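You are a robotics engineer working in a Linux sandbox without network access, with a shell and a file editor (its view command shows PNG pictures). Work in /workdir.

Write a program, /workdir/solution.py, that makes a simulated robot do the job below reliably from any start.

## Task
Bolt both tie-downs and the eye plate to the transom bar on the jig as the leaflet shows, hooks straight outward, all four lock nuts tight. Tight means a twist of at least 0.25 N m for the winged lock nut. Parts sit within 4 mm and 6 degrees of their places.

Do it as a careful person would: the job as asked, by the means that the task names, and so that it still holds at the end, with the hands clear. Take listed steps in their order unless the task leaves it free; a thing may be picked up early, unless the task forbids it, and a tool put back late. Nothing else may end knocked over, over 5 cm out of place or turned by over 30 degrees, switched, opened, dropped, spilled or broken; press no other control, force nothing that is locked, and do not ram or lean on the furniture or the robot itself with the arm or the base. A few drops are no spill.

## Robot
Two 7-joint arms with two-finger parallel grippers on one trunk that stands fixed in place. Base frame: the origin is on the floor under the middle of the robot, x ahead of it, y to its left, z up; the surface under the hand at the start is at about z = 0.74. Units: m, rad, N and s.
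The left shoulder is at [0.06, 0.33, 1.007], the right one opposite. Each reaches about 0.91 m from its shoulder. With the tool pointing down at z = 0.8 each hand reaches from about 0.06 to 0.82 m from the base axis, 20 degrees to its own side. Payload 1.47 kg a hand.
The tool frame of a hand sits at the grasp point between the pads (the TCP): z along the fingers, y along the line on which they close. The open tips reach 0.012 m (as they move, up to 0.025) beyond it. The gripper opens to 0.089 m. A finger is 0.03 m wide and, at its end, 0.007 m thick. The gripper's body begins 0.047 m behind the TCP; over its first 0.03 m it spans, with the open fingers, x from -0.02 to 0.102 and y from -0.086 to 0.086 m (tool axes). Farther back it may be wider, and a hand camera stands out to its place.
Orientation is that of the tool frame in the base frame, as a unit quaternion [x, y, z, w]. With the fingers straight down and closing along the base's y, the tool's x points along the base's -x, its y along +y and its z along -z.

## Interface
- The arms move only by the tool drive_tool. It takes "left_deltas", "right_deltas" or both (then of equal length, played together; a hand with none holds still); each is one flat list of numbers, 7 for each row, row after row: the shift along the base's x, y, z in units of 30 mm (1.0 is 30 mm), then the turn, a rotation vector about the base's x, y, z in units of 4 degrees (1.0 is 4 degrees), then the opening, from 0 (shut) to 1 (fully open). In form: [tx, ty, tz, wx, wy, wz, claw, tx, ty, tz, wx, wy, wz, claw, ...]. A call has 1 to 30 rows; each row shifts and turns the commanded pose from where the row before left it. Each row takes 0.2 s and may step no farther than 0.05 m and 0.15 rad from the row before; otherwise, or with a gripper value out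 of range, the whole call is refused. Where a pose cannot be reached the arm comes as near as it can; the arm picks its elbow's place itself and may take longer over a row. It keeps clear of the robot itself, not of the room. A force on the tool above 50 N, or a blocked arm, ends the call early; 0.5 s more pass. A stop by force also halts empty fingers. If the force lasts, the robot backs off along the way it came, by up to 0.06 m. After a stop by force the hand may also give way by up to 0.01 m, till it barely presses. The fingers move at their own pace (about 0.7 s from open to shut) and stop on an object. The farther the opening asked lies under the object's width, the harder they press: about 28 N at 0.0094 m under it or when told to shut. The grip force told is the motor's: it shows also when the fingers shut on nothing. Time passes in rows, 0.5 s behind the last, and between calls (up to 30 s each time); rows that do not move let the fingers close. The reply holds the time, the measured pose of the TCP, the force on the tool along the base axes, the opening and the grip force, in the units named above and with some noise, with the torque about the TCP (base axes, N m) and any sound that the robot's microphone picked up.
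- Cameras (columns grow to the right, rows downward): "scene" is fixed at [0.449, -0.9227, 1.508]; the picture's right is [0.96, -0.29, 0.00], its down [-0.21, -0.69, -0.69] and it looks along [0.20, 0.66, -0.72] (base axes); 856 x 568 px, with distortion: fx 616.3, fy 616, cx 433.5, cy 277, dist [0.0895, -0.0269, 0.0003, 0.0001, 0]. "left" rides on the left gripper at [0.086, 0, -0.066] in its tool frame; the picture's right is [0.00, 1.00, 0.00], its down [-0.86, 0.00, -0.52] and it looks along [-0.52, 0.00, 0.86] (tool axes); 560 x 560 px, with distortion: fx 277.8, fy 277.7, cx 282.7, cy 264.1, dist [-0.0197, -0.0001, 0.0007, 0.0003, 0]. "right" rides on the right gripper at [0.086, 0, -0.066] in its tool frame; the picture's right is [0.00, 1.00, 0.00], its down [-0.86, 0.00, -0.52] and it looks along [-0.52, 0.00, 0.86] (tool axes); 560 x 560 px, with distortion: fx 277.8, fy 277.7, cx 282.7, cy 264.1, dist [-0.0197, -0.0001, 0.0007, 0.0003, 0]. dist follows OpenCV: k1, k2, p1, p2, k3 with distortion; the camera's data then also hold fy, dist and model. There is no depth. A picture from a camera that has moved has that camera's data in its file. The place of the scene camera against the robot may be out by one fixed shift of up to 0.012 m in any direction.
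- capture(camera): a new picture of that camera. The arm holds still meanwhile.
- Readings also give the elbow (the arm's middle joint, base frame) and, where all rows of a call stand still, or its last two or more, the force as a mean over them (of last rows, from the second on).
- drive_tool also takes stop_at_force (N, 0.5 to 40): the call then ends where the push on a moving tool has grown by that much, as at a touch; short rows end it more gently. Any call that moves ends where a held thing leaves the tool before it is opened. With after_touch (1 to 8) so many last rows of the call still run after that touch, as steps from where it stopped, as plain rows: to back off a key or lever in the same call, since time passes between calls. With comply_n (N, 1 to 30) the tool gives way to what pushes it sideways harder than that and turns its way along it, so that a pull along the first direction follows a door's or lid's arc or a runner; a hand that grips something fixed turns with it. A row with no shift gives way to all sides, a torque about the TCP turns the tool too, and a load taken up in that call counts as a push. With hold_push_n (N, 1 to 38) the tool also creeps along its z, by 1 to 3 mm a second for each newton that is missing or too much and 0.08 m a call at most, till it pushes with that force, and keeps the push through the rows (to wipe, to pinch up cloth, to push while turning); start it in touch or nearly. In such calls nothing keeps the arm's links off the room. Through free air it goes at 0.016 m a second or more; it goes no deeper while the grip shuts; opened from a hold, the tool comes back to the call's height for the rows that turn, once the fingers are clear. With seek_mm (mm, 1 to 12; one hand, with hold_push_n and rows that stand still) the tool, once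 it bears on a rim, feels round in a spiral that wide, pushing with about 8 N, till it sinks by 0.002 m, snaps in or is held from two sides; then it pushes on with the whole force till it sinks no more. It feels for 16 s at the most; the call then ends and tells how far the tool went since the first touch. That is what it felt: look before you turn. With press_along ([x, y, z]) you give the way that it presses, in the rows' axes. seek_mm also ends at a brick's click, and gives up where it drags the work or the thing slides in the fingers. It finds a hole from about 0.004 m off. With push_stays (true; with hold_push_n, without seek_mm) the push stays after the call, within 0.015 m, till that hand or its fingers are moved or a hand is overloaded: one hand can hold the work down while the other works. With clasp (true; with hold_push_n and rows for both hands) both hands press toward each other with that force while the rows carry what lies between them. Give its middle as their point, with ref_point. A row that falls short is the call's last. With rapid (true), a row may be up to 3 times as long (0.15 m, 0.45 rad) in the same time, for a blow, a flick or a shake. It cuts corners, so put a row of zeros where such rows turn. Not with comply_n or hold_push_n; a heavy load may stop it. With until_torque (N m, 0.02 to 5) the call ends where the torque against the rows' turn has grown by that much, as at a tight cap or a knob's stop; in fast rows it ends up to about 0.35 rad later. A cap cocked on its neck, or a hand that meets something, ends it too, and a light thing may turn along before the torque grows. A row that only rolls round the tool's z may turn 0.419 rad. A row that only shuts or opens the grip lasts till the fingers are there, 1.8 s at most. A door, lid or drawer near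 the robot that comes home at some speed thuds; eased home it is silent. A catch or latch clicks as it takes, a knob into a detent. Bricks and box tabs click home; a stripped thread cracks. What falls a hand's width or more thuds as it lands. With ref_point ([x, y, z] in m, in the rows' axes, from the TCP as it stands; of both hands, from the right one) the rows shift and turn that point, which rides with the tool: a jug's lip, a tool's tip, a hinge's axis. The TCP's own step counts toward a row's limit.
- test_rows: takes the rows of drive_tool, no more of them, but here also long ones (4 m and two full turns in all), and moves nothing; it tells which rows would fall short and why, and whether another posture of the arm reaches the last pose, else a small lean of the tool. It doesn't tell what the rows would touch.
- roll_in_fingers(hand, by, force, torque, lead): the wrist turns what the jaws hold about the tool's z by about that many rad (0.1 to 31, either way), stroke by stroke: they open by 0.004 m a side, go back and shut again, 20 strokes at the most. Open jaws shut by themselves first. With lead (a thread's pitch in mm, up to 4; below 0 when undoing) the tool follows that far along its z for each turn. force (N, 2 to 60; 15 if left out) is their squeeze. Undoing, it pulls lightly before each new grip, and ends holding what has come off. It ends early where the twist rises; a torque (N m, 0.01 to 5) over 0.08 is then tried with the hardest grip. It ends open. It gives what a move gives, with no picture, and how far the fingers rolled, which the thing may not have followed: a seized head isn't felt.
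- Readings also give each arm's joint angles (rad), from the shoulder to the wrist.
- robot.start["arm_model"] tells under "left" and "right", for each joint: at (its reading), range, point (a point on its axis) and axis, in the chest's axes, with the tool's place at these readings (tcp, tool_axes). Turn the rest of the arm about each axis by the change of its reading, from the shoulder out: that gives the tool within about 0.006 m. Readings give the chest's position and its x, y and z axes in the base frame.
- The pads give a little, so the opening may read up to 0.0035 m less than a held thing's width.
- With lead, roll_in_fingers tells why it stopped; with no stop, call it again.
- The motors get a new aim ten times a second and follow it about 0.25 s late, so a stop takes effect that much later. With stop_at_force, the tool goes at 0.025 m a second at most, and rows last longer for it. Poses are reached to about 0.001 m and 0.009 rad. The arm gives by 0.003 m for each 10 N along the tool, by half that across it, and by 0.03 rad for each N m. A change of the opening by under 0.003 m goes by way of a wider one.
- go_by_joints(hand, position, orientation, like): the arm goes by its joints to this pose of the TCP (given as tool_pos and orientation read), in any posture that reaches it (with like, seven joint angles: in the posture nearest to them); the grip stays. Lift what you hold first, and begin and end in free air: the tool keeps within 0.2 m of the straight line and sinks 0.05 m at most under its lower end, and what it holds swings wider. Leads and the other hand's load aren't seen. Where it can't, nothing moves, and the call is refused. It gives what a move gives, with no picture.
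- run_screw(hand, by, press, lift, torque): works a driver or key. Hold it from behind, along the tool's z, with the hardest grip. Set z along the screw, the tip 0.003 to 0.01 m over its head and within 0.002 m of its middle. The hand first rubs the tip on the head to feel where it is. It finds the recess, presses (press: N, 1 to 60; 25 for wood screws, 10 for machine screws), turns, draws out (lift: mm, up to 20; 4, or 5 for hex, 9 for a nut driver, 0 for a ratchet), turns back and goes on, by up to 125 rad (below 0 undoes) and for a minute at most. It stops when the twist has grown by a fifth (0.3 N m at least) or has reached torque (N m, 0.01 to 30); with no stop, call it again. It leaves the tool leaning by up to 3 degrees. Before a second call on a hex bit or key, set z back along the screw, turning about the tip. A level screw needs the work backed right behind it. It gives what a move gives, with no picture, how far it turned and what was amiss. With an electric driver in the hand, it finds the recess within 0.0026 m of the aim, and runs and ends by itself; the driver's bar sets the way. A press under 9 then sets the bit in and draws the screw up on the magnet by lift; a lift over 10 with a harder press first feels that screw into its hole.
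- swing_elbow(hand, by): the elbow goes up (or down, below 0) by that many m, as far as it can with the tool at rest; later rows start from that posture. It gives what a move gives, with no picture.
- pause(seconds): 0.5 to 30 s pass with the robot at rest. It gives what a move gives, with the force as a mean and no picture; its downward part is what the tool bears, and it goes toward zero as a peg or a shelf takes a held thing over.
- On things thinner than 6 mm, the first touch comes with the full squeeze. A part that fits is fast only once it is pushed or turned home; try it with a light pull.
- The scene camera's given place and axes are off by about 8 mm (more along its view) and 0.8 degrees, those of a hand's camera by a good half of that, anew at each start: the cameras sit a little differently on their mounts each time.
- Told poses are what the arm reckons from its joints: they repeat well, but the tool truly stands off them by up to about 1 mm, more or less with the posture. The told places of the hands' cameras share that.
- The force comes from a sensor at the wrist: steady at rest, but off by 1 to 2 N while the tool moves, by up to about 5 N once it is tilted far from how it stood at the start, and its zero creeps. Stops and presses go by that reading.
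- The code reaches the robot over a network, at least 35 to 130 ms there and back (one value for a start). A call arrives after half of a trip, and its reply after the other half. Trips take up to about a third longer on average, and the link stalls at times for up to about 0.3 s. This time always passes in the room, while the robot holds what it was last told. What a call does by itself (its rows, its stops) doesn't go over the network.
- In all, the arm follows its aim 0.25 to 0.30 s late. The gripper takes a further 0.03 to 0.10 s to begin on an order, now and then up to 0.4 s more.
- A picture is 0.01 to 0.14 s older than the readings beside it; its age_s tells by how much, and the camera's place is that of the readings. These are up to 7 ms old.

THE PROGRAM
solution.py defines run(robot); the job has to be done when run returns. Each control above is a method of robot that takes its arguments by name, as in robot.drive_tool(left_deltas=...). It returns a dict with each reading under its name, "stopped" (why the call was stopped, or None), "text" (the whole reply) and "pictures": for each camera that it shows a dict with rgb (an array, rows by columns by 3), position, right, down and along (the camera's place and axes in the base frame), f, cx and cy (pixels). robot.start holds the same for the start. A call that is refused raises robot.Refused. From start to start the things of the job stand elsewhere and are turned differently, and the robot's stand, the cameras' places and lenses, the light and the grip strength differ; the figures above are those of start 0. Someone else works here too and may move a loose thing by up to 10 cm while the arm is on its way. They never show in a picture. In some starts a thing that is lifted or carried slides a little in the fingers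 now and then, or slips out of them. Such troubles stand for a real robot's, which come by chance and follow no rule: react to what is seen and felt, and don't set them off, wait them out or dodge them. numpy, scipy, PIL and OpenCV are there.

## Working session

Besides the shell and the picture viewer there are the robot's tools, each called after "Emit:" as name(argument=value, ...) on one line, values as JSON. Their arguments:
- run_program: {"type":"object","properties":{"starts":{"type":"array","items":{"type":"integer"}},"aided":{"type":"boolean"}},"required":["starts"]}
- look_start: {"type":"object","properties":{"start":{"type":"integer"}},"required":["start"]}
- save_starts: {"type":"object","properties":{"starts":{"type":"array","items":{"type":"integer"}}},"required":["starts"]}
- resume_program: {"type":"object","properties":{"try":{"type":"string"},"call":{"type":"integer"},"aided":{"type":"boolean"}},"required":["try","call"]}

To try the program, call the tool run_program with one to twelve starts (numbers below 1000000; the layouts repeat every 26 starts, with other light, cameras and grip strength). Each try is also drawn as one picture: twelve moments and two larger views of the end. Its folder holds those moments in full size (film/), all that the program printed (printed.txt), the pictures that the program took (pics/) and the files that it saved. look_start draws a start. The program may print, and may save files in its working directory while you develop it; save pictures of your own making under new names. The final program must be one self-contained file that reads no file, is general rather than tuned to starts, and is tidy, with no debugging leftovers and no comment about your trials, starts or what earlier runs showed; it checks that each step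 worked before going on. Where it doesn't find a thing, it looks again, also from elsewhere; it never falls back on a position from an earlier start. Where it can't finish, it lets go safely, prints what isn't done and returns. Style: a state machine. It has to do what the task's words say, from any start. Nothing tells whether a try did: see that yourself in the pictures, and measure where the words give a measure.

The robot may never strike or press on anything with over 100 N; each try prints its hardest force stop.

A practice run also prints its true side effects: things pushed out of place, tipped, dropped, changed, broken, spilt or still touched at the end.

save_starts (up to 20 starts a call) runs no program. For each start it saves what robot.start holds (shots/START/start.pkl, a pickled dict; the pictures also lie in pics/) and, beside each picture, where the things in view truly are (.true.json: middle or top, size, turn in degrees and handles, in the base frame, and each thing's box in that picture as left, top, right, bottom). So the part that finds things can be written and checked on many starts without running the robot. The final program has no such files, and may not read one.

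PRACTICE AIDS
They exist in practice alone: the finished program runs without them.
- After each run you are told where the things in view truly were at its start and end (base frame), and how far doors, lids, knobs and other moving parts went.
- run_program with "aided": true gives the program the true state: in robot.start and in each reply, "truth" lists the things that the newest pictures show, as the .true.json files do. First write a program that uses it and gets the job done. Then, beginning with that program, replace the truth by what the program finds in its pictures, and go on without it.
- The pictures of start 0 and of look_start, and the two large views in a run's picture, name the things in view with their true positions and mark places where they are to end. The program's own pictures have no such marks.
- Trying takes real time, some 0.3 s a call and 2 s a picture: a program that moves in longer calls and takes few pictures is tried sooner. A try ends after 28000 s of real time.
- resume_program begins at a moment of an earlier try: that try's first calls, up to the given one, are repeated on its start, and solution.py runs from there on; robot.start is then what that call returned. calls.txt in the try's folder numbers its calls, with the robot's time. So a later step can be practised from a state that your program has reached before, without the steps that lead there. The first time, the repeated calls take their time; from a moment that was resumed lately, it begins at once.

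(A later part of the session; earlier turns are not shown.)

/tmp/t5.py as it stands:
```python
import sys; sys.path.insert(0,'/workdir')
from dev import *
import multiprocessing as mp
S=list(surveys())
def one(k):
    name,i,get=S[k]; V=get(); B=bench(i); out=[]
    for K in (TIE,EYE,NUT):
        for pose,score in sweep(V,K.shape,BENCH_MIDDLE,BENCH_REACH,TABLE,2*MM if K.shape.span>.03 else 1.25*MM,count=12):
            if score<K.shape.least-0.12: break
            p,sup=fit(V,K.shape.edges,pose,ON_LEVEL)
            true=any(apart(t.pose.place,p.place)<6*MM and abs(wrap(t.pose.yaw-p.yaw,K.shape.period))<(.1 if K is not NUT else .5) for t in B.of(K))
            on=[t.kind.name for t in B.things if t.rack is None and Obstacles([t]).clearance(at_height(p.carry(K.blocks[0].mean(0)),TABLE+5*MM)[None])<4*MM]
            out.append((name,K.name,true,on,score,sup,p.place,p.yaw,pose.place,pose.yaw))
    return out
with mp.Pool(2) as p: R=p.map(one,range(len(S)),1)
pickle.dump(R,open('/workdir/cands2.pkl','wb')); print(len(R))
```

```bash
cd /workdir; cat src/f_room.py src/g_bench.py src/h_plan.py
```

```text
# ---------------------------------------------------------------- room and reach


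@dataclass(eq=False)
class Thing:
    """One thing on the bench, where it was last seen."""
    kind: Kind
    pose: Pose
    rack: object = None
    nook: Pose = None
    seat: int = None
    shifts: int = 0
    shunned: tuple = ()

    @property
    def loose(self):
        """Whether it is a part that lies on the bench by itself."""
        return bool(self.kind.grasps) and self.rack is None and self.seat is None

    @property
    def top(self):
        return self.pose.carry(part_hull(self.kind))[:, 2].max()

    def lay(self, pose):
        """Notes that the thing has been brought to this place on the bench."""
        self.pose, self.shifts, self.shunned = Pose(at_height(pose.place, TABLE), pose.yaw), self.shifts + 1, ()

    @property
    def grasps(self):
        """The grasps that suit it where it stands, and are unlike those that have failed there.

        Only over a rack can the fingers reach below it.
        """
        return [grasp for grasp in self.kind.grasps if not (grasp.sink if self.rack else grasp.drop)
                and all(np.abs(grasp.tool.axes - failed.tool.axes).max() > 0.12 for failed in self.shunned)]


@cache
def part_hull(kind):
    return np.vstack([fill(*bounds, 9 * MM) for bounds in kind.blocks])


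def upward(points):
    """The points, and where they pass when they rise out from among the things."""
    return np.vstack([points + rise * UP for rise in np.arange(0, 0.101, 0.02)])


class Obstacles:
    """The boxes that some things take up."""

    def __init__(self, things):
        boxes = [(thing.pose, bounds) for thing in things for bounds in thing.kind.blocks]
        self.middles = np.reshape([pose.carry(bounds.mean(0)) for pose, bounds in boxes], (-1, 3))
        self.halves = np.reshape([(high - low) / 2 for _, (low, high) in boxes], (-1, 3))
        self.axes = np.reshape([pose.axes for pose, _ in boxes], (-1, 3, 3))
        self.extents = (np.abs(self.axes) @ self.halves[..., None])[..., 0]
        self.top = (self.middles + self.extents)[:, 2].max(initial=TABLE)

    def gaps(self, points, enough):
        """How far each point keeps from the boxes, up to what is enough; below zero inside one."""
        points = np.ascontiguousarray(points.T)
        least = np.full(points.shape[1], enough)
        near = ((self.middles + self.extents + enough > points.min(1, initial=np.inf))
                & (self.middles - self.extents - enough < points.max(1, initial=-np.inf))).all(1)
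        for middle, half, axes in zip(self.middles[near], self.halves[near], self.axes[near]):
            beyond = np.abs(axes.T @ (points - middle[:, None])) - half[:, None]
            least = np.minimum(least, np.sqrt((np.maximum(beyond, 0) ** 2).sum(0)) + np.minimum(beyond.max(0), 0))
        return least

    def clearance(self, points, enough=15 * MM):
        return self.gaps(points[points[:, 2] < self.top + enough], enough).min(initial=enough)

    def hide(self, points, eye):
        """Which of the points lie behind a box, seen from the eye."""
        starts = np.einsum("pbi,bij->pbj", points[:, None] - self.middles, self.axes)
        ways = np.einsum("pi,bij->pbj", eye - points, self.axes) + 1e-9
        shares = np.stack([(-self.halves - starts) / ways, (self.halves - starts) / ways])
        return (shares.max(0).min(2) > np.maximum(shares.min(0).max(2), 0.005)).any(1)

    def crowding(self, arm, tool, opening):
        """How tight the room is for the arm on its way down to the pose; infinite where it would touch."""
        hull = arm.hull(tool, opening)
        room = self.clearance(upward(hull[hull[:, 2] < self.top + 8 * MM]), 8 * MM)
        if room < MM or hull[:, 2].min() < TABLE + MM:
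            return np.inf
        return ((8 * MM - room) / (4 * MM)) ** 2

    def taking(self, arm, grasp, pose):
        return self.crowding(arm, pose @ grasp.tool, grasp.width + grasp.room)

    def leaving(self, arm, grasp, pose):
        return self.crowding(arm, pose @ grasp.lifted.tool + grasp.drop * UP,
                             min(FULL_OPENING, grasp.lifted.width + 6 * MM))


def strain(arm, tool, rise):
    """How hard it is for the arm to stand at the pose and to rise from it; infinite where it cannot."""
    spare, spin = np.minimum(arm.spare(tool), arm.spare(tool + rise * UP)), np.abs(arm.spin(tool))
    cost = (np.maximum(0.0, 0.035 - spare) / 0.012) ** 2 + (spin / (100 * DEG)) ** 2
    return np.where((spare < 0) | (spin > 160 * DEG), np.inf, cost)
# ---------------------------------------------------------------- what is on the bench

BENCH_MIDDLE, BENCH_REACH = np.array([0.73, -0.05, TABLE]), np.array([0.25, 0.68])
EXPECTED = {JIG: 1, BAR: 1, WIDE_RACK: 1, GOLD_RACK: 1, EYE: 1, TIE: 2, BOLT_RACK: 1, NUT: 4,
            WIDE: 4, GOLD: 4, BOLT: 4}  # the plainest first: what is found rules out its look-alikes


class Bench:
    """The things that have been found, and the looking for them."""

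    def __init__(self):
        self.things = []

    def of(self, kind):
        return [thing for thing in self.things if thing.kind is kind]

    def besides(self, thing):
        return [other for other in self.things if other is not thing]

    def in_rack(self, rack):
        return [thing for thing in self.things if thing.rack is rack and thing.seat is None]

    def apart_from(self, thing):
        """The things that do not move with this one."""
        return [other for other in self.besides(thing) if other not in self.in_rack(thing)]

    @property
    def mounted(self):
        return [self.jig] + [thing for thing in self.things if thing.seat is not None]

    @property
    def jig(self):
        return self.of(JIG)[0]

    def free_seats(self, kind):
        return [seat for seat in range(len(kind.seats)) if all(thing.seat != seat for thing in self.of(kind))]

    def seat_pose(self, kind, seat):
        return self.jig.pose @ kind.seats[seat]

    def waiting(self, kind):
        """The parts of a kind that are still to be mounted, in the order of the seats."""
        return sorted((thing for thing in self.of(kind) if thing.seat is None),
                      key=lambda thing: self.jig.pose.inverse.carry(thing.pose.place)[0])

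    def seat_for(self, thing):
        return self.free_seats(thing.kind)[self.waiting(thing.kind).index(thing)]

    def overhang(self, thing):
        """The room that the large parts other than this one will take once they are mounted."""
        return [Thing(kind, self.seat_pose(kind, self.seat_for(other)))
                for kind in (BAR, TIE) for other in self.waiting(kind) if other is not thing]

    @cached_property
    def spots(self):
        """Places that are sure to be on the bench: those between the things as they first stood."""
        corners = np.vstack([thing.pose.carry(part_hull(thing.kind))[:, :2] for thing in self.things])
        outline = cv2.convexHull(corners.astype(np.float32))
        ticks = [np.arange(low, high, pitch) for low, high, pitch in zip(corners.min(0), corners.max(0), (0.008, 0.02))]
        return np.array([(x, y, TABLE) for x, y in product(*ticks) if cv2.pointPolygonTest(outline, (x, y), True) > 0.02])

    def missing(self):
        return [kind for kind, count in EXPECTED.items() if len(self.of(kind)) < count]

    def candidates(self, kind, views, middle, reach, others, level=TABLE):
        """The poses near middle at which the views show a thing of this kind on that level, the clearest first."""
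        for pose, score in sweep(views, kind.shape, middle, reach, [level], 12):
            dbg("  candidate", kind.name, pz(pose), score)  #D
            if score < kind.shape.least:
                return
            obstacles, spot = Obstacles(others), at_height(pose.carry(kind.blocks[0].mean(0)), level)[None]
            borne = level == TABLE or obstacles.clearance(spot) < MM
            free = obstacles.clearance(spot + 5 * MM * UP) > 4 * MM
            shown = any(view.sees(spot) & ~obstacles.hide(spot + 3 * MM * UP, view.place) for view in views)
            if borne and free and shown and kind.shape.looks_right(views, pose):
                yield fit(views, kind.shape.edges, pose, ON_LEVEL)[0]

    def take_stock(self, views):
        """Adds the things that the views show and that are still missing. A rack's parts come with the rack."""
        racked = [kind for rack_kind, kind, _, _ in STOCK if not self.of(rack_kind)]
        for kind in [kind for kind in self.missing() if kind not in racked]:
            for pose in self.candidates(kind, views, BENCH_MIDDLE, BENCH_REACH, self.things):
                self.add(Thing(kind, pose))
                if len(self.of(kind)) == EXPECTED[kind]:
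                    break

    def levels(self, thing, middle, reach):
        """The heights at which a thing may lie near middle: the bench's, and for a small one those of broad things."""
        broad = [other for other in self.besides(thing) if thing.kind.shape.span < 0.03 < other.kind.shape.span
                 and apart(other.pose.place, middle) < reach + other.kind.shape.span]
        return [TABLE] + sorted({round(other.pose.place[2] + other.kind.blocks[0][1, 2], 3) for other in broad})

    def find_again(self, thing, views, middle, reach):
        """Looks for a thing in its rack, then near middle. A rack takes its parts along."""
        if thing.rack:
            self.find_again(thing.rack, views, thing.rack.pose.place, 0.12)
            pose, support = fit(views, thing.kind.shape.top, thing.rack.pose @ thing.nook, on_level(2 * MM))
            dbg("  nook", pz(pose), support)  #D
            if support > 0.5:
                thing.pose = pose
                return True
        pose = next((pose for level in self.levels(thing, middle, reach)
                     for pose in self.candidates(thing.kind, views, middle, reach, self.apart_from(thing), level)), None)
        if pose is None:
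            return False
        if thing.kind.shape.period:
            pose = Pose(pose.place, thing.pose.yaw + wrap(pose.yaw - thing.pose.yaw, thing.kind.shape.period))
        dbg("found", thing.kind.name, pz(thing.pose), pz(pose))  #D
        for part in self.in_rack(thing):
            part.pose = pose @ part.nook
        thing.pose, thing.rack = pose, None
        return True

    def review(self, views):
        """Follows the things that somebody may have moved."""
        for thing in self.things:
            if thing.loose or self.in_rack(thing):
                self.find_again(thing, views, thing.pose.place, 0.12)

    def pinpoint(self, view, edges, pose, freedom, landmarks=()):
        """Sights edges in the frame of pose: first together with those of the landmarks near them, then alone.

        Returns the pose, and the share of the edges that the view confirms.
        """
        obstacles = Obstacles(self.things)

        def shown(some):
            return some[~obstacles.hide(pose.carry(some[:, :3]), view.place)]

        own = shown(edges)
        around = np.vstack([own] + [shown(carried(pose.inverse @ thing.pose, thing.kind.shape.edges))
                                    for thing in landmarks])
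        around = around[cdist(around[:, :2], edges[:, :2]).min(1) < 0.03]
        coarse, support = sight(view, around, pose, freedom)
        if len(around) == len(own):
            return coarse, support
        fine, own_support = fit([view], own, coarse, on_level(MM), (2, 1.5))
        dbg("  pinpoint", (coarse.place - pose.place) / MM, (fine.place - coarse.place) / MM, len(own), len(around))  #D
        trusted = own_support > 0.6 and apart(fine.place, coarse.place) < 1.5 * MM
        return fine if trusted else coarse, max(support, own_support)

    def add(self, thing):
        """Notes a thing and, for a rack, the four parts that stand in it."""
        self.things.append(thing)
        if thing.kind is JIG and np.sin(thing.pose.yaw) < 0:
            thing.pose = thing.pose @ Pose((0, 0, 0), np.pi)
        for rack_kind, kind, pitch, z in STOCK:
            if thing.kind is rack_kind:
                nooks = [Pose(np.array([x, 0, z]) * MM) for x in row_of_four(pitch)]
                self.things += [Thing(kind, thing.pose @ nook, thing, nook) for nook in nooks]
# ---------------------------------------------------------------- planning one carry


@dataclass
class Plan:
    """Which arm takes the thing how, and where it is to stand afterwards: on a seat, or else on the bench."""
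    cost: float = np.inf
    thing: Thing = None
    arm: Arm = None
    grasp: Grasp = None
    goal: Pose = None
    seat: int = None


def cheapest(options, extra, patience=600):
    """The least of cost + extra(item) over (cost, item) pairs, with its item; extra is asked sparingly."""
    best = (np.inf, None)
    for cost, item in sorted(options, key=lambda option: option[0])[:patience]:
        if cost >= best[0] - 0.1:
            break
        best = min(best, (cost + extra(item), item), key=lambda option: option[0])
    return best


def slide_path(start, end, count):
    """Poses on the way between two that stand on the bench."""
    angle = wrap(end.yaw - start.yaw)
    return [Pose(start.place + share * (end.place - start.place), start.yaw + share * angle)
            for share in np.arange(1, count + 1) / count]


def twisted(kind, goal):
    """The poses that a part takes on its seat while it is held."""
    return [goal @ Pose((0, 0, 0), -angle) for angle in {0.0, kind.twist}]


class Planner:
    """Finds the next carry."""

    def __init__(self, arms, bench):
        self.arms, self.bench = arms, bench

    def seatings(self, thing, arm, grasp):
        """The ways to bring a part in this grasp onto its seat, as (cost, goal)."""
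        kind, seat = thing.kind, self.bench.seat_pose(thing.kind, self.bench.seat_for(thing))
        facing = arm.outward(seat.place) + kind.twist / 2 - lean_and_heading(grasp.tool.axes)[1] - seat.yaw
        angles = sorted(2 * np.pi * np.arange(kind.turns) / kind.turns, key=lambda angle: abs(wrap(angle - facing)))
        return [(grasp.effort + grasp.mounting + max(strain(arm, pose @ grasp.lifted.tool, kind.entry + 6 * MM)
                                    for pose in twisted(kind, goal)), goal)
                for goal in (seat @ Pose((0, 0, 0), angle) for angle in angles[:5])]

    def straight(self, thing, others):
        """The easiest way to carry the thing straight to its seat."""
        obstacles, options = Obstacles(others), []
        for arm, grasp in product(self.arms, thing.grasps):
            if grasp.mounting < np.inf and (cost := strain(arm, thing.pose @ grasp.tool, 0.025)) < np.inf:
                options += [(cost + more, (arm, grasp, goal)) for more, goal in self.seatings(thing, arm, grasp)]
        taking = cache(lambda arm, grasp: obstacles.taking(arm, grasp, thing.pose))
        cost, option = cheapest(options, lambda option: taking(*option[:2]) + max(
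            obstacles.leaving(*option[:2], pose) for pose in twisted(thing.kind, option[2])))
        return Plan(cost, thing, *option, self.bench.seat_for(thing)) if option else Plan()

    def by_stages(self, thing, others, reserved=(), holding=None):
        """The easiest way to bring the thing to a spot, off what is reserved, from which it can be mounted.

        holding is the plan by which it has been taken up already.
        """
        now, later = Obstacles(others), Obstacles(others + list(reserved))
        if holding:
            firsts = [(0.0, holding.arm, holding.grasp)]
        else:
            firsts = [(cost + now.taking(arm, grasp, thing.pose), arm, grasp)
                      for arm, grasp in product(self.arms, thing.grasps)
                      if (cost := grasp.effort + strain(arm, thing.pose @ grasp.tool, 0.025)) < np.inf]
        seconds = [(cheapest(self.seatings(thing, arm, grasp), partial(now.leaving, arm, grasp))[0], arm, grasp)
                   for arm, grasp in product(self.arms, thing.kind.grasps) if grasp.mounting < np.inf and not grasp.drop]
        firsts, seconds = ([leg for leg in sorted(legs, key=lambda leg: leg[0])[:60] if leg[0] < np.inf]
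                           for legs in (firsts, seconds))
        if not (firsts and seconds):
            return Plan()
        hull = part_hull(thing.kind)
        middle, foot = at_height(hull.mean(0), 0), hull[hull[:, 2] == 0]
        foot = foot[::1 + len(foot) // 80]
        options = []
        for yaw in np.r_[thing.pose.yaw, self.bench.jig.pose.yaw + np.r_[-180:180:15, -5, 5, -175, 175] * DEG]:
            rests, angle = Pose(self.bench.spots - yawed(yaw) @ middle, yaw), abs(wrap(yaw - thing.pose.yaw))
            ways = np.hypot(*(rests.place - thing.pose.place).T[:2])
            dragging = 40 * angle + 10 * ways if angle < 20 * DEG else np.inf
            downs = np.array([cost + strain(arm, rests @ grasp.lifted.tool, 0.025) + (dragging if grasp.drags else 0)
                              for cost, arm, grasp in firsts])
            ups = np.array([cost + strain(arm, rests @ grasp.tool, 0.025) for cost, arm, grasp in seconds])
            costs = downs.min(0) + ups.min(0) + 0.3 * angle + 4 * ways
            able = np.flatnonzero(costs < np.inf)
            points = rests.place[able, None] + foot @ rests.axes.T
            rooms = later.gaps(points.reshape(-1, 3), 0.03).reshape(len(able), len(foot)).min(1)
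            options += [(costs[k] + 100 * (0.03 - room), (Pose(rests.place[k], rests.axes), downs[:, k], ups[:, k]))
                        for k, room in zip(able, rooms) if room > 8 * MM]

        def first_leg(rest, downs):
            open_way = all(now.clearance(pose.carry(foot)) > 5 * MM for pose in slide_path(thing.pose, rest, 6))
            return cheapest(zip(downs - downs.min(), firsts),
                            lambda leg: now.leaving(*leg[1:], rest) if open_way or not leg[2].drags else np.inf)

        def surcharge(option):
            rest, downs, ups = option
            cost = first_leg(rest, downs)[0]
            return cost if cost == np.inf else cost + cheapest(zip(ups - ups.min(), seconds),
                                                               lambda leg: later.taking(*leg[1:], rest))[0]

        cost, option = cheapest(options, surcharge)
        return Plan(cost, thing, *first_leg(*option[:2])[1][1:], option[0]) if option else Plan()

    def easiest(self, thing, others):
        """Straight to the seat, unless a change of grip on the way is clearly easier."""
        plan = self.straight(thing, others)
        if plan.cost > 6:
            staged = self.by_stages(thing, others)
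            if staged.cost + 2 + 3 * thing.shifts < plan.cost:
                return staged
        return plan

    def next_step(self, kind):
        """The next carry toward mounting the parts of a kind, the easiest of them first."""
        waiting = sorted(self.bench.waiting(kind), key=lambda thing: self.straight(thing, self.bench.besides(thing)).cost)
        return next((plan for plan in map(self.next_carry, waiting) if plan.thing), Plan())

    def next_carry(self, thing):
        """The next carry toward mounting the thing: its own, or that of a part which has to make way first."""
        others = self.bench.besides(thing)
        plan = self.easiest(thing, others)
        seated = Thing(thing.kind, self.bench.seat_pose(thing.kind, self.bench.seat_for(thing)))
        for other in [other for other in others if other.loose and other.shifts < 3]:
            rest, hull = [one for one in others if one is not other], other.pose.carry(part_hull(other.kind))
            eased = plan
            if plan.cost > 8 and Obstacles([thing]).clearance(hull, 0.1) < 0.1:
                eased = self.easiest(thing, rest)
            gap = Obstacles([seated]).clearance(hull, 0.25)
            shut_in = thing.kind in (BAR, TIE) and (
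                gap < 6 * MM or gap < 0.25 and (cost := self.easiest(other, rest + [seated]).cost) > 10
                and (cost > 20 or cost > self.easiest(other, rest).cost + 2))
            if shut_in or eased.cost < plan.cost - 4:
                way = slide_path(thing.pose, eased.goal, 4) if eased.goal and eased.seat is None else []
                aside = self.by_stages(other, rest + [thing], [Thing(thing.kind, pose) for pose in way]
                                       + self.bench.overhang(other))
                if aside.thing:
                    return aside
        return plan
```

```bash
cd /workdir; cat src/i_moves.py; sed -n 1,250p src/j_job.py
```

```text
# ---------------------------------------------------------------- moves with an eye on the bench

CRUISE = TABLE + 0.08
SLIDE = 12 * MM


def camera_over(point, heading, height, tilt=CAMERA_DOWN):
    """The tool's pose that aims the camera at the point from that far away."""
    axes = attitude(heading, tilt)
    return Pose(point - axes @ (CAMERA_AXIS * height + CAMERA_PLACE), axes)


def travel(arm, goal, obstacles, load=np.zeros((0, 3))):
    """Goes over everything in between to the goal, or to as low above it as there is room.

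    load holds a carried part's points in the tool's frame; room is left for it to slide down in the fingers.
    """
    load = np.vstack([load, load - SLIDE * arm.aim.axes[2]])

    def hull(pose):
        return np.vstack([arm.hull(pose), pose.carry(load)])

    while obstacles.clearance(hull(arm.within_reach(goal))) < 4 * MM:
        goal = goal + 5 * MM * UP
    ends = [arm.aim, arm.within_reach(goal)]
    lows = [hull(pose)[:, 2].min() for pose in ends]
    floor = CRUISE if apart(arm.aim.place, goal.place) > 0.06 else min(lows)
    for height in floor + np.arange(0, 0.16, 0.015):
        up, over = (arm.within_reach(pose + max(0.0, height - low) * UP, 2 * MM) for pose, low in zip(ends, lows))
        if all(obstacles.clearance(hull(pose)) > 9 * MM for pose in arm.line(up, over, 0.015)):
            break
    poses = [arm.aim]
    for station in (up, over, ends[1]):
        if np.linalg.norm(station.place - poses[-1].place) > MM or station is over:
            poses += arm.line(poses[-1], station, 0.02 if station is not over else 0.04) + [station]
    if stopped := arm.follow(poses[1:] + [ends[1]] * 2):
        raise Trouble(f"the {arm.side} arm was stopped on its way: {stopped}")
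    miss = arm.aim.inverse @ arm.pose
    if np.linalg.norm(miss.place) > 2.5 * MM or np.linalg.norm(rotvec(miss.axes)) > 0.7 * DEG:
        dbg("resync", miss.place / MM, rotvec(miss.axes) / DEG)  #D
        arm.aim = arm.pose
        arm.move(ends[1], rest=3)
    if np.linalg.norm(arm.pose.place - ends[1].place) > 6 * MM:
        raise Trouble(f"the {arm.side} arm did not get to where it was sent")


def way_out(arm, load, overhangs, obstacles):
    """The shortest level shift after which the hand and its load can rise past what hangs over the bench."""
    points = np.vstack([arm.hull(arm.aim), arm.aim.carry(load)])
    points = points[points[:, 2] < obstacles.top + 0.01]
    for distance, angle in product(np.arange(0, 0.111, 0.01), np.arange(0, 360, 30) * DEG):
        shift = distance * unit(angle)
        if overhangs.clearance(upward(points + shift)) > 2 * MM and (not distance or (
                arm.spare(arm.aim + shift) > 0
                and all(obstacles.clearance(points + share * shift) > 0 for share in np.arange(1, 6) / 5))):
            return shift
    raise Trouble("there is no way out from under the mounted parts")


def lower(arm, goal, force, step, point=None):
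    """Comes down to the goal in stages, each of which makes up for what the joints' friction left over before.

    Given a point in the tool's frame, it goes on until that point stands right. Returns whether it touched.
    """
    gap, correction = arm.aim.place[2] - goal.place[2], Pose((0, 0, 0))
    for left in np.array([5, 2.5, 0] + ([] if point is None else [-0.2, -0.4, -0.6])) * MM:
        target = goal + min(left, gap) * UP
        if arm.move(target @ correction, step=step, rest=1, stop_at_force=force):
            return True
        if point is not None:  #D
            dbg("  stage", left / MM, (arm.pose.carry(point) - target.carry(point)) / MM, rotvec(arm.pose.axes @ target.axes.T) / DEG)  #D
        if left <= 0 and (point is None or apart(arm.pose.carry(point), target.carry(point)) < 0.5 * MM):
            break
        if np.linalg.norm((correction @ arm.pose.inverse @ target).place) < 3.5 * MM:
            correction = correction @ arm.pose.inverse @ target
    return False


class Fork:
    """The half-open fingers as a loose wrench on a nut's wings. It leans outward as far as the arm's length asks.

    The headings of the fingers and of the wings count from the outward direction; the nut goes on as they fall.
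    """
    GAP, WIDE_GAP, WING, LEAD = 11 * MM, 18 * MM, 4.3 * MM, 1.5875 * MM
    FIRST, LAST = 150 * DEG, -100 * DEG

    def __init__(self, arm, nut):
        self.arm, self.foot = arm, nut.place
        self.outward = arm.outward(nut.place)
        self.heading, self.wings = arm.spin(arm.aim), nut.yaw - self.outward
        self.turns, self.zero, self.engaged = 0.0, 0.0, False
        for self.lean in np.arange(0, 26, 2) * DEG:
            if arm.spare(self.pose(0.0, False)) > 8 * MM:
                break

    @property
    def twist(self):
        return self.arm.twist - self.zero

    def pose(self, heading, engaged):
        """The tool's pose, with the finger tips between the hub and the wings' tops, or else above the wings."""
        axes = turn(-self.lean * unit(self.outward + np.pi / 2)) @ attitude(self.outward + heading)
        middle = self.foot + (18 * MM - self.turns * self.LEAD) * UP
        tips = -4 * MM + 8 * MM * self.lean if engaged else 8 * MM + 22 * MM * self.lean
        return Pose(middle - axes[:, 2] * (tips + tip_reach(self.GAP)), axes)

    def arc(self, end, step=0.41):
        headings = np.linspace(self.heading, end, 2 + int(abs(end - self.heading) / step))
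        self.heading = end
        return [self.pose(heading, self.engaged) for heading in headings]

    def way_out(self):
        """The poses that take the fingers off the wings and above them."""
        poses = self.arc(self.wings) if self.engaged else [self.arm.aim]
        self.arm.opening, self.engaged = self.WIDE_GAP, False
        return poses[1:] + self.arm.line(poses[-1], self.pose(self.heading, False), 0.02)

    def engage(self):
        """Goes back over the wings and down on them. Returns whether they have come between the fingers."""
        poses = self.way_out()
        self.wings = self.FIRST - (self.FIRST - self.wings) % np.pi
        poses += self.arc(self.wings)
        if stopped := self.arm.follow(poses + poses[-1:]):
            raise Trouble(f"the fingers were stopped above the nut: {stopped}")
        goal = self.pose(self.heading, True)
        self.arm.move(goal, step=4 * MM, stop_at_force=4)
        self.zero, self.engaged = self.arm.twist, self.arm.pose.place[2] < goal.place[2] + 3.5 * MM
        return self.engaged

    def turn_to(self, end, step, rest=0, **options):
        """Turns the nut along, and notes where its wings then stand. Returns why it stopped early, or None."""
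        arm, poses = self.arm, self.arc(end, step)
        arm.opening = self.GAP
        stopped = arm.follow(poses + poses[-1:] * rest, **options)
        self.heading = arm.spin(arm.aim)
        wings = min(self.wings, arm.spin(arm.pose) + (arm.width - self.WING) / 0.03)
        self.turns, self.wings = self.turns + (self.wings - wings) / (2 * np.pi), wings
        return stopped
# ---------------------------------------------------------------- the job


class State(Enum):
    SURVEY = auto()
    SEARCH = auto()
    CHOOSE = auto()
    REVIEW = auto()
    APPROACH = auto()
    LOCATE = auto()
    DRAG = auto()
    PICK = auto()
    SET_DOWN = auto()
    ALIGN = auto()
    INSERT = auto()
    CHECK_BOLT = auto()
    STRAIGHTEN = auto()
    CHECK = auto()
    THREAD = auto()
    RUN_DOWN = auto()
    TIGHTEN = auto()
    RECOVER = auto()
    FINISH = auto()
    DONE = auto()


OVERVIEW_YS = {"left": (0.42, 0.17), "right": (-0.55, -0.31, -0.07)}
VANTAGES = ((0.61, 0.41), (0.76, 0.29), (0.66, 0.34), (0.56, 0.29))  # the camera's x, and its height over the bench
NUDGES = [np.zeros(3)] + [2.2 * MM * unit(angle * DEG) for angle in (0, 180, 60, 240, 300, 120)]
FAINT, FAIR, SURE = 0.3, 0.45, 0.6  # shares of a thing's edges that a picture confirms
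SNUG, TIGHT = 0.15, 0.42  # N m
FEWEST_TURNS, MOST_TURNS = 4.7, 9.0
PATIENCE = 20  # setbacks after which no new carry is begun


class Job:
    """The state machine: each state is a method that returns the next state."""

    def __init__(self, link):
        self.link = link
        self.arms = [Arm(link, "left"), Arm(link, "right")]
        self.bench = Bench()
        self.planner = Planner(self.arms, self.bench)
        self.state = State.SURVEY
        self.plan = Plan()
        self.held = None
        self.fork = None
        self.reviewed = False
        self.clear_at = 0.0
        self.misses = 0
        self.searches = 0
        self.setbacks = 0
        self.faults = []

    def run(self):
        while self.state is not State.DONE:
            checkpoint(self, self.state.name)  #D
            try:
                self.state = getattr(self, self.state.name.lower())()
            except Trouble as trouble:
                self.state = self.setback(trouble, State.RECOVER)
        undone = [f"{count} x {kind.name} not mounted" for kind in LEAFLET_ORDER
                  if (count := len(self.bench.free_seats(kind)))] + self.faults
        print("not done: " + ", ".join(undone) if undone else "done: all parts are mounted and all four nuts are tight")

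    def setback(self, reason, remedy):
        """Tells what went wrong. Returns the state that deals with it, unless too much has gone wrong."""
        print(f"{self.state.name.lower()}: {reason}")
        dbg("SETBACK", self.state.name, reason)  #D
        self.setbacks += 1
        if self.state is State.FINISH:
            return State.DONE
        return remedy if self.setbacks <= PATIENCE + 4 else State.FINISH

    @property
    def arm(self):
        return self.plan.arm

    @property
    def thing(self):
        return self.plan.thing

    @property
    def kind(self):
        return self.plan.thing.kind

    def park(self, arm):
        """Takes an empty arm home, and there back into its plain posture."""
        travel(arm, arm.home, Obstacles(self.bench.things))
        arm.go_by_joints(arm.home)

    def go(self, arm, goal):
        """Takes the arm and what it holds to the goal, with the other arm out of the way."""
        for other in self.arms:
            if other is not arm and apart(other.aim.place, other.home.place) > 0.01:
                self.park(other)
        if self.held:
            travel(arm, goal, Obstacles(self.bench.besides(self.thing)), self.held.carry(part_hull(self.kind)))
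            self.check_hold()
        else:
            travel(arm, goal, Obstacles(self.bench.things))

    def check_hold(self):
        self.thing.pose = self.arm.pose @ self.held
        if not self.arm.holds:
            raise Trouble(f"the {self.kind.name} is not in the fingers")

    # ------------------------------------------------------------ finding

    def look(self, arm, pose):
        self.go(arm, pose)
        return arm.picture()

    def overview(self, arm, x, height):
        """Pictures of the arm's side of the bench."""
        views = [self.look(arm, camera_over(np.array([x, y, TABLE]), 0.0, height)) for y in OVERVIEW_YS[arm.side]]
        self.park(arm)
        return views

    def survey(self):
        """Finds how the cameras sit on their mounts, and where the things are."""
        views = []
        for arm in self.arms:
            arm.go_by_joints(arm.home)
        for arm in self.arms:
            high = self.overview(arm, *VANTAGES[0])
            middle = np.array([0.66, (0.27 + 0.08 * (self.setbacks % 3)) * arm.sign, TABLE])
            low = [self.look(arm, camera_over(middle, heading * DEG, 0.25, tilt * DEG))
                   for heading, tilt in ((0, 35), (80, 0), (0, 0), (-80, 0))]
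            arm.mount, agreeing = solve_mount(high + low, middle)
            dbg("mount", arm.mount[:3] / MM, arm.mount[3:] / DEG, agreeing)  #D
            if agreeing < 200:
                return self.setback(f"the {arm.side} camera sees too little of the bench's grain", State.SURVEY)
            views += high
        self.bench.take_stock(views)
        return State.SEARCH

    def search(self):
        """Looks over the bench for what is missing, each time from other places."""
        for _ in VANTAGES:
            if not self.bench.missing():
                break
            dbg("missing", [kind.name for kind in self.bench.missing()], show=True)  #D
            self.searches += 1
            vantage = VANTAGES[self.searches % len(VANTAGES)]
            self.bench.take_stock([view for arm in self.arms for view in self.overview(arm, *vantage)])
        if missing := self.bench.missing():
            return self.setback("not found: " + ", ".join(kind.name for kind in missing), State.FINISH)
        return State.CHOOSE

    def review(self):
        self.bench.review([view for arm in self.arms for view in self.overview(arm, *VANTAGES[0])])
        self.reviewed = True
        return State.CHOOSE

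    def choose(self):
        """Plans the next carry; one that needs room on the bench waits for a fresh look at it."""
        kind = next((kind for kind in LEAFLET_ORDER if self.bench.waiting(kind)), None)
        if kind is None or self.setbacks > PATIENCE:
            return State.FINISH
        self.plan = self.planner.next_step(kind)
        if not self.reviewed and (kind is BAR or self.plan.seat is None):
            return State.REVIEW
        if self.plan.thing is None:
            hope = any(thing.shunned for thing in self.bench.things)
            for thing in self.bench.things:
                thing.shunned = ()
            return self.setback(f"no way is left to mount the {kind.name}", State.CHOOSE if hope else State.FINISH)
        self.reviewed = self.reviewed and self.plan.seat is None
        dbg("-----", self.kind.name, self.plan.seat, self.arm.side, pz(self.plan.grasp.tool), self.plan.cost, pz(self.plan.goal))  #D
        return State.APPROACH

    def hover_pose(self):
        """The tool's pose above the grasp, with the finger tips clear of the thing."""
        tool = self.thing.pose @ self.plan.grasp.tool
        return tool + max(0.035, self.thing.top + 0.014 - self.arm.hull(tool)[:, 2].min()) * UP

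    def approach(self):
        """Goes over the thing and makes sure that it is still there."""
        arm, thing, shape = self.arm, self.thing, self.kind.shape
        if arm.askew:
            dbg("askew", arm.reading("joint angles"))  #D
            self.park(arm)
        arm.grip(self.plan.grasp.width + self.plan.grasp.room)
        hover = self.hover_pose()
        ahead = unit(lean_and_heading(hover.axes)[1])
        behind = (hover.place - thing.pose.carry(shape.edges[:, :3].mean(0))) @ ahead
        view = self.look(arm, hover - behind * ahead * (behind > 0.03))
        angle = 0.0 if thing.rack else min(shape.period / 2, max(4 * DEG, 5 * MM / shape.span))
        pose, support = self.bench.pinpoint(view, shape.edges, thing.pose, on_level(6 * MM, angle),
                                            [thing.rack] if thing.rack else [])
        dbg("hover", pz(thing.pose), pz(pose), support, err(self.kind, pose))  #D
        if support < (FAINT if thing.shunned else FAIR):
            return self.setback(f"the {self.kind.name} is not where it was seen", State.LOCATE)
        thing.pose = pose
        return State.DRAG if self.plan.grasp.drags else State.PICK

    def look_around(self):
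        """Looks from two sides for the thing near its last place. Returns whether it lies there."""
        arm, thing = self.arm, self.thing
        middle = at_height(thing.pose.carry(part_hull(self.kind).mean(0)), TABLE)
        outward = arm.outward(middle)
        views = [self.look(arm, camera_over(middle + 0.05 * unit(outward + side * DEG), outward, 0.28))
                 for side in (-125, 125)]
        return self.bench.find_again(thing, views, thing.pose.place, 0.14)

    def locate(self):
        """Finds the thing anew. If it has not moved, it will be taken in another way."""
        thing, before = self.thing, self.thing.pose
        if not self.look_around():
            self.bench.things.remove(thing)
            self.plan = Plan()
            return State.SEARCH
        dbg("located", self.kind.name, pz(before), pz(thing.pose), err(self.kind, thing.pose), show=True)  #D
        moved = apart(thing.pose.place, before.place) > 4 * MM or abs(wrap(thing.pose.yaw - before.yaw)) > 3 * DEG
        thing.shunned = () if moved else (*thing.shunned, self.plan.grasp)
        return State.CHOOSE

    # ------------------------------------------------------------ taking and leaving

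    def drag(self):
        """Hooks the finger tips into two of the bar's holes and slides it along the bench."""
        arm, thing, grasp = self.arm, self.thing, self.plan.grasp
        tool = thing.pose @ grasp.tool
        if lower(arm, tool + 3 * MM * UP, 5, 4 * MM):
            raise Trouble("the fingers met something above the bar")
        arm.move(arm.aim - 0.011 * UP, step=MM, stop_at_force=5)
        sunk = arm.pose.place - tool.place
        dbg("hooked", sunk / MM, arm.reading("ft_force"))  #D
        if sunk[2] > -2.5 * MM:
            raise Trouble("the finger tips did not find the bar's holes")
        path = [pose @ grasp.tool + sunk - 4.5 * MM * UP for pose in slide_path(thing.pose, self.plan.goal, 4)]
        arm.move(*path, step=0.004, stop_at_force=28)
        thing.lay(arm.pose @ grasp.tool.inverse)
        dbg("dragged", pz(thing.pose), pz(self.plan.goal), arm.reading("ft_force"))  #D
        arm.move(arm.aim + 0.03 * UP, step=0.01)
        return State.CHOOSE

    def pick(self):
        arm, thing, grasp = self.arm, self.thing, self.plan.grasp
        tool, hover = thing.pose @ grasp.tool, self.hover_pose()
        if apart(arm.aim.place, hover.place) > 0.01:
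            self.go(arm, hover)
        if not lower(arm, tool, 5, 4 * MM) and grasp.sink:
            arm.move(arm.aim - grasp.sink * UP, step=0.5 * MM, stop_at_force=3)
        dbg("down", (arm.pose.place - tool.place) / MM)  #D
        if arm.pose.place[2] > tool.place[2] + 2.5 * MM:
            raise Trouble(f"the fingers met something on their way down to the {self.kind.name}")
        arm.grip(grasp.width - self.kind.squeeze)
        dbg("grip", arm.width / MM, grasp.width / MM, arm.reading("ft_force"), arm.reading("grip_force"))  #D
```

```bash
cd /workdir; sed -n 251,500p src/j_job.py; cat t5.py
```

```text
        if not (arm.holds and grasp.lifted.width - 3.5 * MM < arm.width < grasp.width + 3 * MM):
            raise Trouble(f"the fingers did not close on the {self.kind.name}")
        self.held = grasp.held(thing.pose.inverse @ arm.pose)
        self.misses, self.clear_at = 0, self.kind.entry + 2 * MM
        if thing.loose:
            self.draw_out()
        arm.move(arm.aim + 0.025 * UP, step=0.005)
        dbg("lifted", arm.width / MM, err(self.kind, arm.pose @ self.held, arm))  #D
        self.check_hold()
        return State.SET_DOWN if self.plan.seat is None else State.ALIGN

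    def draw_out(self):
        """Takes the part in hand out from under anything that hangs over it."""
        arm = self.arm
        shift = way_out(arm, self.held.carry(part_hull(self.kind)), Obstacles(self.bench.mounted[1:]),
                        Obstacles(self.bench.besides(self.thing)))
        dbg("way out", shift / MM)  #D
        if shift.any() and arm.move(arm.aim + 3 * MM * UP, arm.aim + 3 * MM * UP + shift, step=0.005, stop_at_force=12):
            raise Trouble(f"the {self.kind.name} is caught under a mounted part")

    def release(self):
        """Lets go and rises until the fingers are clear of the part and of the bolts."""
        arm = self.arm
        self.thing.pose, self.thing.rack, self.held = arm.pose @ self.held, None, None
        arm.grip(arm.width + 7 * MM)
        top = max(self.thing.top, TABLE + BOLT_TOP * MM if self.plan.seat is not None else 0)
        arm.move(arm.aim + max(0.025, top + 0.014 - arm.hull(arm.aim)[:, 2].min()) * UP, step=0.012)

    def set_down(self):
        arm, rest = self.arm, self.plan.goal @ self.held.inverse
        self.go(arm, rest + 0.022 * UP)
        arm.move(rest - 6 * MM * UP, step=2 * MM, stop_at_force=3 + self.kind.weight)
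        dbg("set down", pz(arm.pose @ self.held), arm.reading("ft_force"))  #D
        self.release()
        self.thing.lay(self.thing.pose)
        return State.CHOOSE

    # ------------------------------------------------------------ mounting

    def beside(self, tool):
        """The pose next to this one from which the camera looks past the fingers at the seat."""
        if self.kind in (BAR, TIE):
            sideways = at_height(tool.axes[:, 1], 0)
            sideways *= np.sign(sideways @ (self.arm.shoulder - tool.place))
            return tool + sideways * (0.06 if self.kind is BAR else 0.042)
        return tool - 0.035 * unit(lean_and_heading(tool.axes)[1])

    def align(self):
        """Sights the seat from beside it with the part in hand, so that the arm's own errors drop out."""
        plan, kind, jig = self.plan, self.kind, self.bench.jig
        view = self.look(self.arm, self.beside(plan.goal @ self.held.inverse + (kind.entry + 0.02) * UP))
        seen, support = self.bench.pinpoint(view, seat_marks(kind, plan.seat), jig.pose, on_level(4.5 * MM),
                                            self.bench.mounted)
        dbg("seat", (seen.place - jig.pose.place) / MM, support)  #D
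        plan.goal.place = seen.carry(kind.seats[plan.seat].place)
        return State.INSERT

    def insert(self):
        """Lowers the part on its seat by feel, and tries a little to the side where it does not go on."""
        arm, plan, kind = self.arm, self.plan, self.kind
        seated = plan.goal @ self.held.inverse
        seated += yawed(lean_and_heading(seated.axes)[1]) @ NUDGES[self.misses]
        drop = max(plan.grasp.lifted.drop, kind.slides)
        arm.move(seated + (self.clear_at + (6 * MM if self.misses else SLIDE + 4 * MM)) * UP, step=0.012)
        touched = lower(arm, seated + self.clear_at * UP, 3, 2 * MM, self.held.place)
        dbg("above", touched, ((arm.pose @ self.held).place - plan.goal.place) / MM, err(kind, arm.pose @ self.held, arm))  #D
        height = arm.pose.place[2] - seated.place[2] if touched else np.inf
        passed = kind.entry - 4 * MM
        while height == np.inf or drop + 2.5 * MM < height < passed:
            before, way = height, arm.pose.place[2] - seated.place[2] - drop + 2 * MM
            step = 1.5 * MM if height < np.inf else MM + way / 60
            arm.move(arm.aim - way * UP, step=step, stop_at_force=3 + kind.weight / 2)
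            height = arm.pose.place[2] - seated.place[2]
            dbg("touch", ((arm.pose @ self.held).place - plan.goal.place) / MM, drop / MM, arm.reading("ft_force"))  #D
            if height > before - MM or kind is NUT:
                break
        self.check_hold()
        if kind is NUT:
            return State.THREAD
        if height > passed and kind is not BOLT:
            return self.missed(height)
        self.release()
        return self.first_check()

    def missed(self, height):
        self.misses, self.clear_at = self.misses + 1, max(self.clear_at, height + 2 * MM)
        dbg("MISS", self.kind.name, height / MM, show=True)  #D
        self.arm.move(self.arm.aim + 8 * MM * UP, step=4 * MM)
        if self.misses == len(NUDGES):
            raise Trouble(f"the {self.kind.name} does not go on")
        return State.INSERT

    def first_check(self):
        """What a part that was let go at its seat asks for first: a bolt leans easily until the bar holds it."""
        self.thing.pose, self.misses = self.plan.goal, 0
        return State.CHECK_BOLT if self.kind in (BOLT, WIDE) else State.CHECK

    def confirm(self, shape, pose):
        """How well the camera confirms that a shape stands at the pose; it looks from elsewhere too if need be."""
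        arm, large, best = self.arm, shape.span > 0.03, 0.0
        middle = pose.carry(shape.top[:, :3].mean(0))
        tools = [camera_over(middle, arm.outward(middle) + swing * DEG, 0.175, tilt * DEG)
                 for swing, tilt in ((0, 10), (50, 20), (-50, 0))]
        for tool in [arm.aim, *tools] if large else tools:
            view = self.look(arm, tool)
            seen, support = self.bench.pinpoint(view, shape.top, pose, on_level(3 * MM, 3 * DEG * large))
            dbg("check", self.kind.name, (seen.place - pose.place) / MM, wrap(seen.yaw - pose.yaw) / DEG, support, err(self.kind, self.plan.goal))  #D
            if apart(seen.place, pose.place) < 2.5 * MM:
                best = max(best, support)
            if best > SURE:
                break
        return best

    @property
    def socket(self):
        """Where the head of the bolt belongs that is being worked at."""
        return Pose(at_height(self.plan.goal.place, TABLE + BOLT_FOOT * MM))

    def check_bolt(self):
        """Looks whether the bolt's tip stands right above its socket."""
        if self.confirm(BOLT.shape, self.socket) <= SURE:
            self.misses += 1
            return self.setback("the bolt does not stand upright", State.STRAIGHTEN if self.misses < 4 else State.FINISH)
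        if self.kind is not BOLT:
            return State.CHECK
        self.thing.seat = self.plan.seat
        return State.CHOOSE

    def straighten(self):
        """Rights a leaning bolt by shutting the fingers round its shank, from two sides in turn."""
        arm, socket = self.arm, self.socket
        for swing in (45, -45):
            tool = socket @ pinch_at((0, 0, 50), 9.5, arm.outward(socket.place) / DEG + swing, 20, 10).tool
            arm.grip(64 * MM)
            self.go(arm, tool + 0.04 * UP)
            if not lower(arm, tool, 3, 4 * MM):
                for opening in (40, 26, 17, 11.5, 30):
                    arm.grip(opening * MM)
            arm.move(arm.aim + 0.04 * UP, step=0.01)
        return State.CHECK_BOLT

    def check(self):
        """Looks whether the part sits on its seat. In doubt, it makes sure that the part does not lie beside it."""
        support = self.confirm(self.kind.shape, self.plan.goal)
        if support <= SURE:  #D
            dbg("UNCONFIRMED", self.kind.name, support, show=True)  #D
        if support < FAINT or support <= SURE and self.look_around():
            return self.setback(f"the {self.kind.name} is not on its seat", State.LOCATE)
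        self.thing.seat = self.plan.seat
        return State.CHOOSE

    def thread(self):
        """Turns the nut on under a light push, and tries with a light pull whether the thread has caught."""
        arm = self.arm
        for _ in range(2):
            nut = arm.aim @ self.held - 1.5 * MM * UP
            arm.follow([Pose(nut.place, yawed(-angle) @ nut.axes) @ self.held.inverse
                        for angle in np.linspace(0, NUT.twist / 2, 8)])
            dbg("twist", ((arm.pose @ self.held).place - self.plan.goal.place) / MM, arm.reading("ft_force"), arm.twist)  #D
            arm.move(arm.aim - 5 * MM * UP, step=0.7 * MM, stop_at_force=2.5)
        nut = arm.pose @ self.held
        arm.move(arm.aim + 4.5 * MM * UP, step=0.6 * MM, stop_at_force=3)
        rise = (arm.pose @ self.held).place[2] - nut.place[2]
        dbg("pull", (nut.place - self.plan.goal.place) / MM, rise / MM, arm.reading("ft_force"))  #D
        if rise > 1.5 * MM:
            return self.missed(nut.place[2] - self.plan.goal.place[2])
        self.release()
        self.fork = Fork(arm, Pose(at_height((nut.place + self.plan.goal.place) / 2, nut.place[2]), nut.yaw))
        self.misses = 0
        return State.RUN_DOWN

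    def run_down(self):
        """One stroke of the fingers on the wings."""
        fork = self.fork
        if not fork.engage():
            self.misses += 1
            dbg("FORK MISS", show=True)  #D
            if self.misses > 6:
                raise Trouble("the fingers do not come down on the wings")
            fork.wings += 35 * DEG
            return State.RUN_DOWN
        stopped = fork.turn_to(fork.LAST, 0.41 if fork.turns < FEWEST_TURNS else 0.15, until_torque=SNUG)
        dbg("stroke", fork.turns, bool(stopped), fork.twist, fork.zero, self.arm.width / MM, self.arm.reading("ft_force"), fork.lean / DEG)  #D
        if stopped or fork.twist > SNUG:
            return State.TIGHTEN
        if fork.turns < MOST_TURNS:
            return State.RUN_DOWN
        self.fork = None
        self.arm.follow(fork.way_out())
        return self.setback("the nut does not get tight", State.LOCATE)

    def tighten(self):
        """Turns on in small steps until the torque, read at rest, is well over what is asked."""
        arm, fork = self.arm, self.fork
        while fork.twist < TIGHT:
            if fork.heading < -150 * DEG:
                return State.RUN_DOWN
            if stopped := fork.turn_to(fork.heading - 0.1, 0.06, rest=2):
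                raise Trouble(f"the fingers were stopped on the nut: {stopped}")
            dbg("tighten", fork.turns, fork.heading / DEG, fork.twist, arm.width / MM, arm.reading("ft_force"))  #D
        dbg("TIGHT", fork.turns, fork.twist, show=True)  #D
        arm.follow(fork.way_out())
        self.thing.pose = Pose(self.plan.goal.place, fork.outward + fork.wings)
        self.thing.seat, self.fork = self.plan.seat, None
        if fork.turns < FEWEST_TURNS:
            self.faults.append("a wing nut binds before it is down")
        return State.CHOOSE

    # ------------------------------------------------------------ setbacks and the end

    def recover(self):
        """Gets the hand clear. What it still holds is put down for a new grip; what it has lost is looked for."""
        arm, thing, plan = self.arm, self.thing, self.plan
        if thing is None or thing.seat is not None:
            return State.SEARCH if self.bench.things else State.SURVEY
        if self.held:
            thing.pose = arm.pose @ self.held
        if not (self.held and arm.holds):
            self.held = None
            arm.grip(arm.width + 7 * MM)
        arm.move(arm.aim + 0.04 * UP, step=0.01)
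        dbg("recover", bool(self.held), pz(thing.pose), err(self.kind, thing.pose, arm), show=True)  #D
        if self.fork:
            self.fork.engaged, self.misses = False, 0
            return State.RUN_DOWN
        if not self.held:
            at_seat = plan.seat is not None and apart(thing.pose.place, plan.goal.place) < 8 * MM
            return self.first_check() if at_seat and self.kind is not NUT else State.LOCATE
        plan = self.planner.by_stages(thing, self.bench.besides(thing), self.bench.overhang(thing), plan)
        if plan.thing is None:
            return State.FINISH
        self.plan = plan
        return State.SET_DOWN

    def finish(self):
        """Lowers what is still held until it rests, lets go of it and takes both hands away."""
        if self.held:
            self.arm.move(self.arm.aim - (self.arm.aim.place[2] - TABLE) * UP, step=3 * MM, stop_at_force=4)
            self.release()
        for arm in self.arms:
            self.park(arm)
        return State.DONE


def run(robot):
    Job(Link(robot)).run()
from dev import *
import multiprocessing as mp
def outline(corners,spacing=3):
    return np.vstack([stroke(a,b,round(np.linalg.norm(np.subtract(a,b))/spacing)) for a,b in zip(corners,corners[1:])])
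WING=((9,2),(19.7,6.7),(23.5,13.5),(21.5,21.6),(15.5,21.6),(9,11))
NUT_SIDE=[outline([(s*x,2.15,z) for x,z in WING]) for s in(-1,1)]+[ring(0,z,8.5,6,(30,150)) for z in (0,12)]
NUT_FOOT=[ring(0,0,8.5,16),ring(0,0,4.7,10)]
NUT_BACK=[stroke((s*11,y,3),(s*20,y,7),4) for s in(-1,1) for y in(-2.15,2.15)]
BOLT_SIDE=[stroke((-2,s*r,a),(-2,s*r,b),n) for s in(-1,1) for r,a,b,n in((3.3,9,40,9),(4.4,44,58,3))]+[ring(0,z,r,n,(135,225)) for z,r,n in((0,7.5,6),(6,7.5,4),(41.5,4.75,4))]
SHANK=np.vstack([stroke((-3,y,9),(-3,y,39),8) for y in(-1.2,0,1.2)])
BC=[(SHANK,stroke((0,y,12),(0,y,39),8),0.1) for y in(-8,8)]+[(SHANK,stroke((-3,0,45),(-3,0,59),8),0.2),(stroke((-7,-3,3),(-7,3,3),5),stroke((0,-4,-8),(0,4,-8),5),0.0)]
NUT.blocks=[block(8.5,8.5,(0,12)),block(23,2.2,(7,22))]
def R(*a): return Rotation.from_euler('zxy',a,degrees=True).as_matrix()
POST={BOLT:[(BOLT_SIDE,R(0,0,p),BC) for p in(82,93,104)],
 NUT:[(NUT_SIDE,R(r,90,0),[]) for r in(-16,16)]+[(NUT_SIDE[:2]+NUT_FOOT,R(0,123,0),[]),(NUT_FOOT+NUT_BACK,R(0,180,0),[])],
 WIDE:[([WIDE.shape.edges],R(0,0,p),[]) for p in(20,40,60,75)],GOLD:[([GOLD.shape.edges],R(0,0,p),[]) for p in(20,40,60,75)],
 EYE:[([EYE.shape.edges],R(0,*p),[]) for p in((0,10),(0,-10),(0,24),(0,-24),(20,0))]}
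def search(B,kind,views,middle,reach,prev):
    O=Obstacles(B.things); hull=part_hull(kind); mid=hull.mean(0)
    near=np.hypot(*(O.middles-middle).T[:2])<reach+O.extents[:,:2].max(1)
    broad=O.halves[:,:2].min(1)>0.012
    feet=sorted({TABLE,*(TABLE+np.round(((O.middles+O.extents)[near&broad,2]-TABLE)/(3*MM))*3*MM)}); feet=[f for f in feet if f<TABLE+.066]
    C=[]
    def plausible(pose,edges):
        g=O.gaps(pose.carry(edges[:,:3]),.01); h=pose.carry(hull); c=pose.carry(mid)
        twins=[t.pose.carry(mid) for t in B.of(kind)]+prev
        return g.min()>-3*MM and np.median(g)>0 and min(O.clearance(h),h[:,2].min()-TABLE)<3*MM and all(apart(c,p)>.012 for p in twins)
    for n,(edges,axes,con) in enumerate([([kind.shape.edges],np.eye(3),kind.shape.contrasts)]+POST[kind]):
        edges=np.vstack(edges); laid=hull@axes.T; posture=Pose(-at_height(laid.mean(0),laid[:,2].min()),axes)
        flat=carried(posture,edges); flat[:,2]=np.round(flat[:,2]/(3*MM))*3*MM
        for pose,score in sweep(views,Shape([flat],2*np.pi if n else kind.shape.period,0),middle,reach,feet,100,O):
            pose=pose@posture
            if plausible(pose,edges) and Shape([edges],0,0,con).looks_right(views,pose): C.append((score,n,pose,edges,con))
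    C=sorted(C,key=lambda c:-c[0])[:12]; out=[]
    for score,n,pose,edges,con in C:
        free=[3*MM]*3+[8*DEG,8*DEG,0 if kind in(BOLT,WIDE,GOLD) else 8*DEG]
        p,sup=fit(views,edges,pose,free,about=Pose(pose.carry(mid),pose.axes),reaches=(2.5,1.5))
        pts,ways=np.hsplit(carried(p,edges),2)
        A=np.concatenate([agreement(v,pts,ways)[0][v.sees(pts)&~O.hide(pts+2*MM*UP,v.place)] for v in views])
        cs=[np.nanmedian([v.tone(p.carry(a[:,:3]))-v.tone(p.carry(b[:,:3])) for v in views]) for a,b,_ in con]
        if plausible(p,edges): out.append((A.sum()/max(len(A),1.5*len(edges)),score,sup,n,p,edges,np.round(cs,2)))
    return sorted(out,key=lambda c:-c[0])
def one(f):
    o,kind,B,V=drop_case(f); views=[V[i] for i in(0,1,3,4)]; t0=time.time()
    out=search(B,kind,views,o['at'],0.13,[p for k,p in o['prev'] if k==o['kind']])
    s=f'{o["name"]} t{o["tilt"]}'; I=[]; cen=lambda p:p.carry([0,0,kind.blocks[-1][1,2]/2])
    good=[r for r in out if apart(cen(r[4]),o['centre'])<.009]; bad=[r for r in out if r not in good] if not good else [r for r in out if all(r is not g for g in good)]
    alt=[r for r in good[1:] if r[4].axes[:,2]@good[0][4].axes[:,2]<.9]
    for tag,r in zip(('OK','alt','false'),(good,alt,bad)):
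        for a,sc,sup,n2,p,e,cs in r[:1]:
            c=cen(p); tilt=np.arccos(p.axes[2,2])/DEG
            s+=f' | {tag} {a:.2f} sw{sc:.2f} t{tilt:.0f} {cs if len(cs)>1 else ""}'+(f' {np.round((o["centre"]-c)*1e3).astype(int)}' if tag=='OK' else '')
    for a,sc,sup,n2,p,e,cs in (good+bad)[:1]+bad[:1]:
        im=crop(V[0],cen(p),33,3,[p.carry(e[:,:3])])[:200,:200].copy(); cv2.putText(im,f'{o["name"]} {a:.2f} p{n2}',(2,14),0,.5,(0,255,255),1); I.append(im)
    return s,I
if __name__=='__main__':
    with mp.Pool(2) as P: Rr=P.map(one,[f for f in sorted(glob.glob('drops/*')) if any(k in f for k in sys.argv[1:])],1)
    for s,_ in Rr: print(s.replace('[ ','[').replace('  ',' '))
    mont([i for _,I in Rr for i in I],'view/a.png',8)
```

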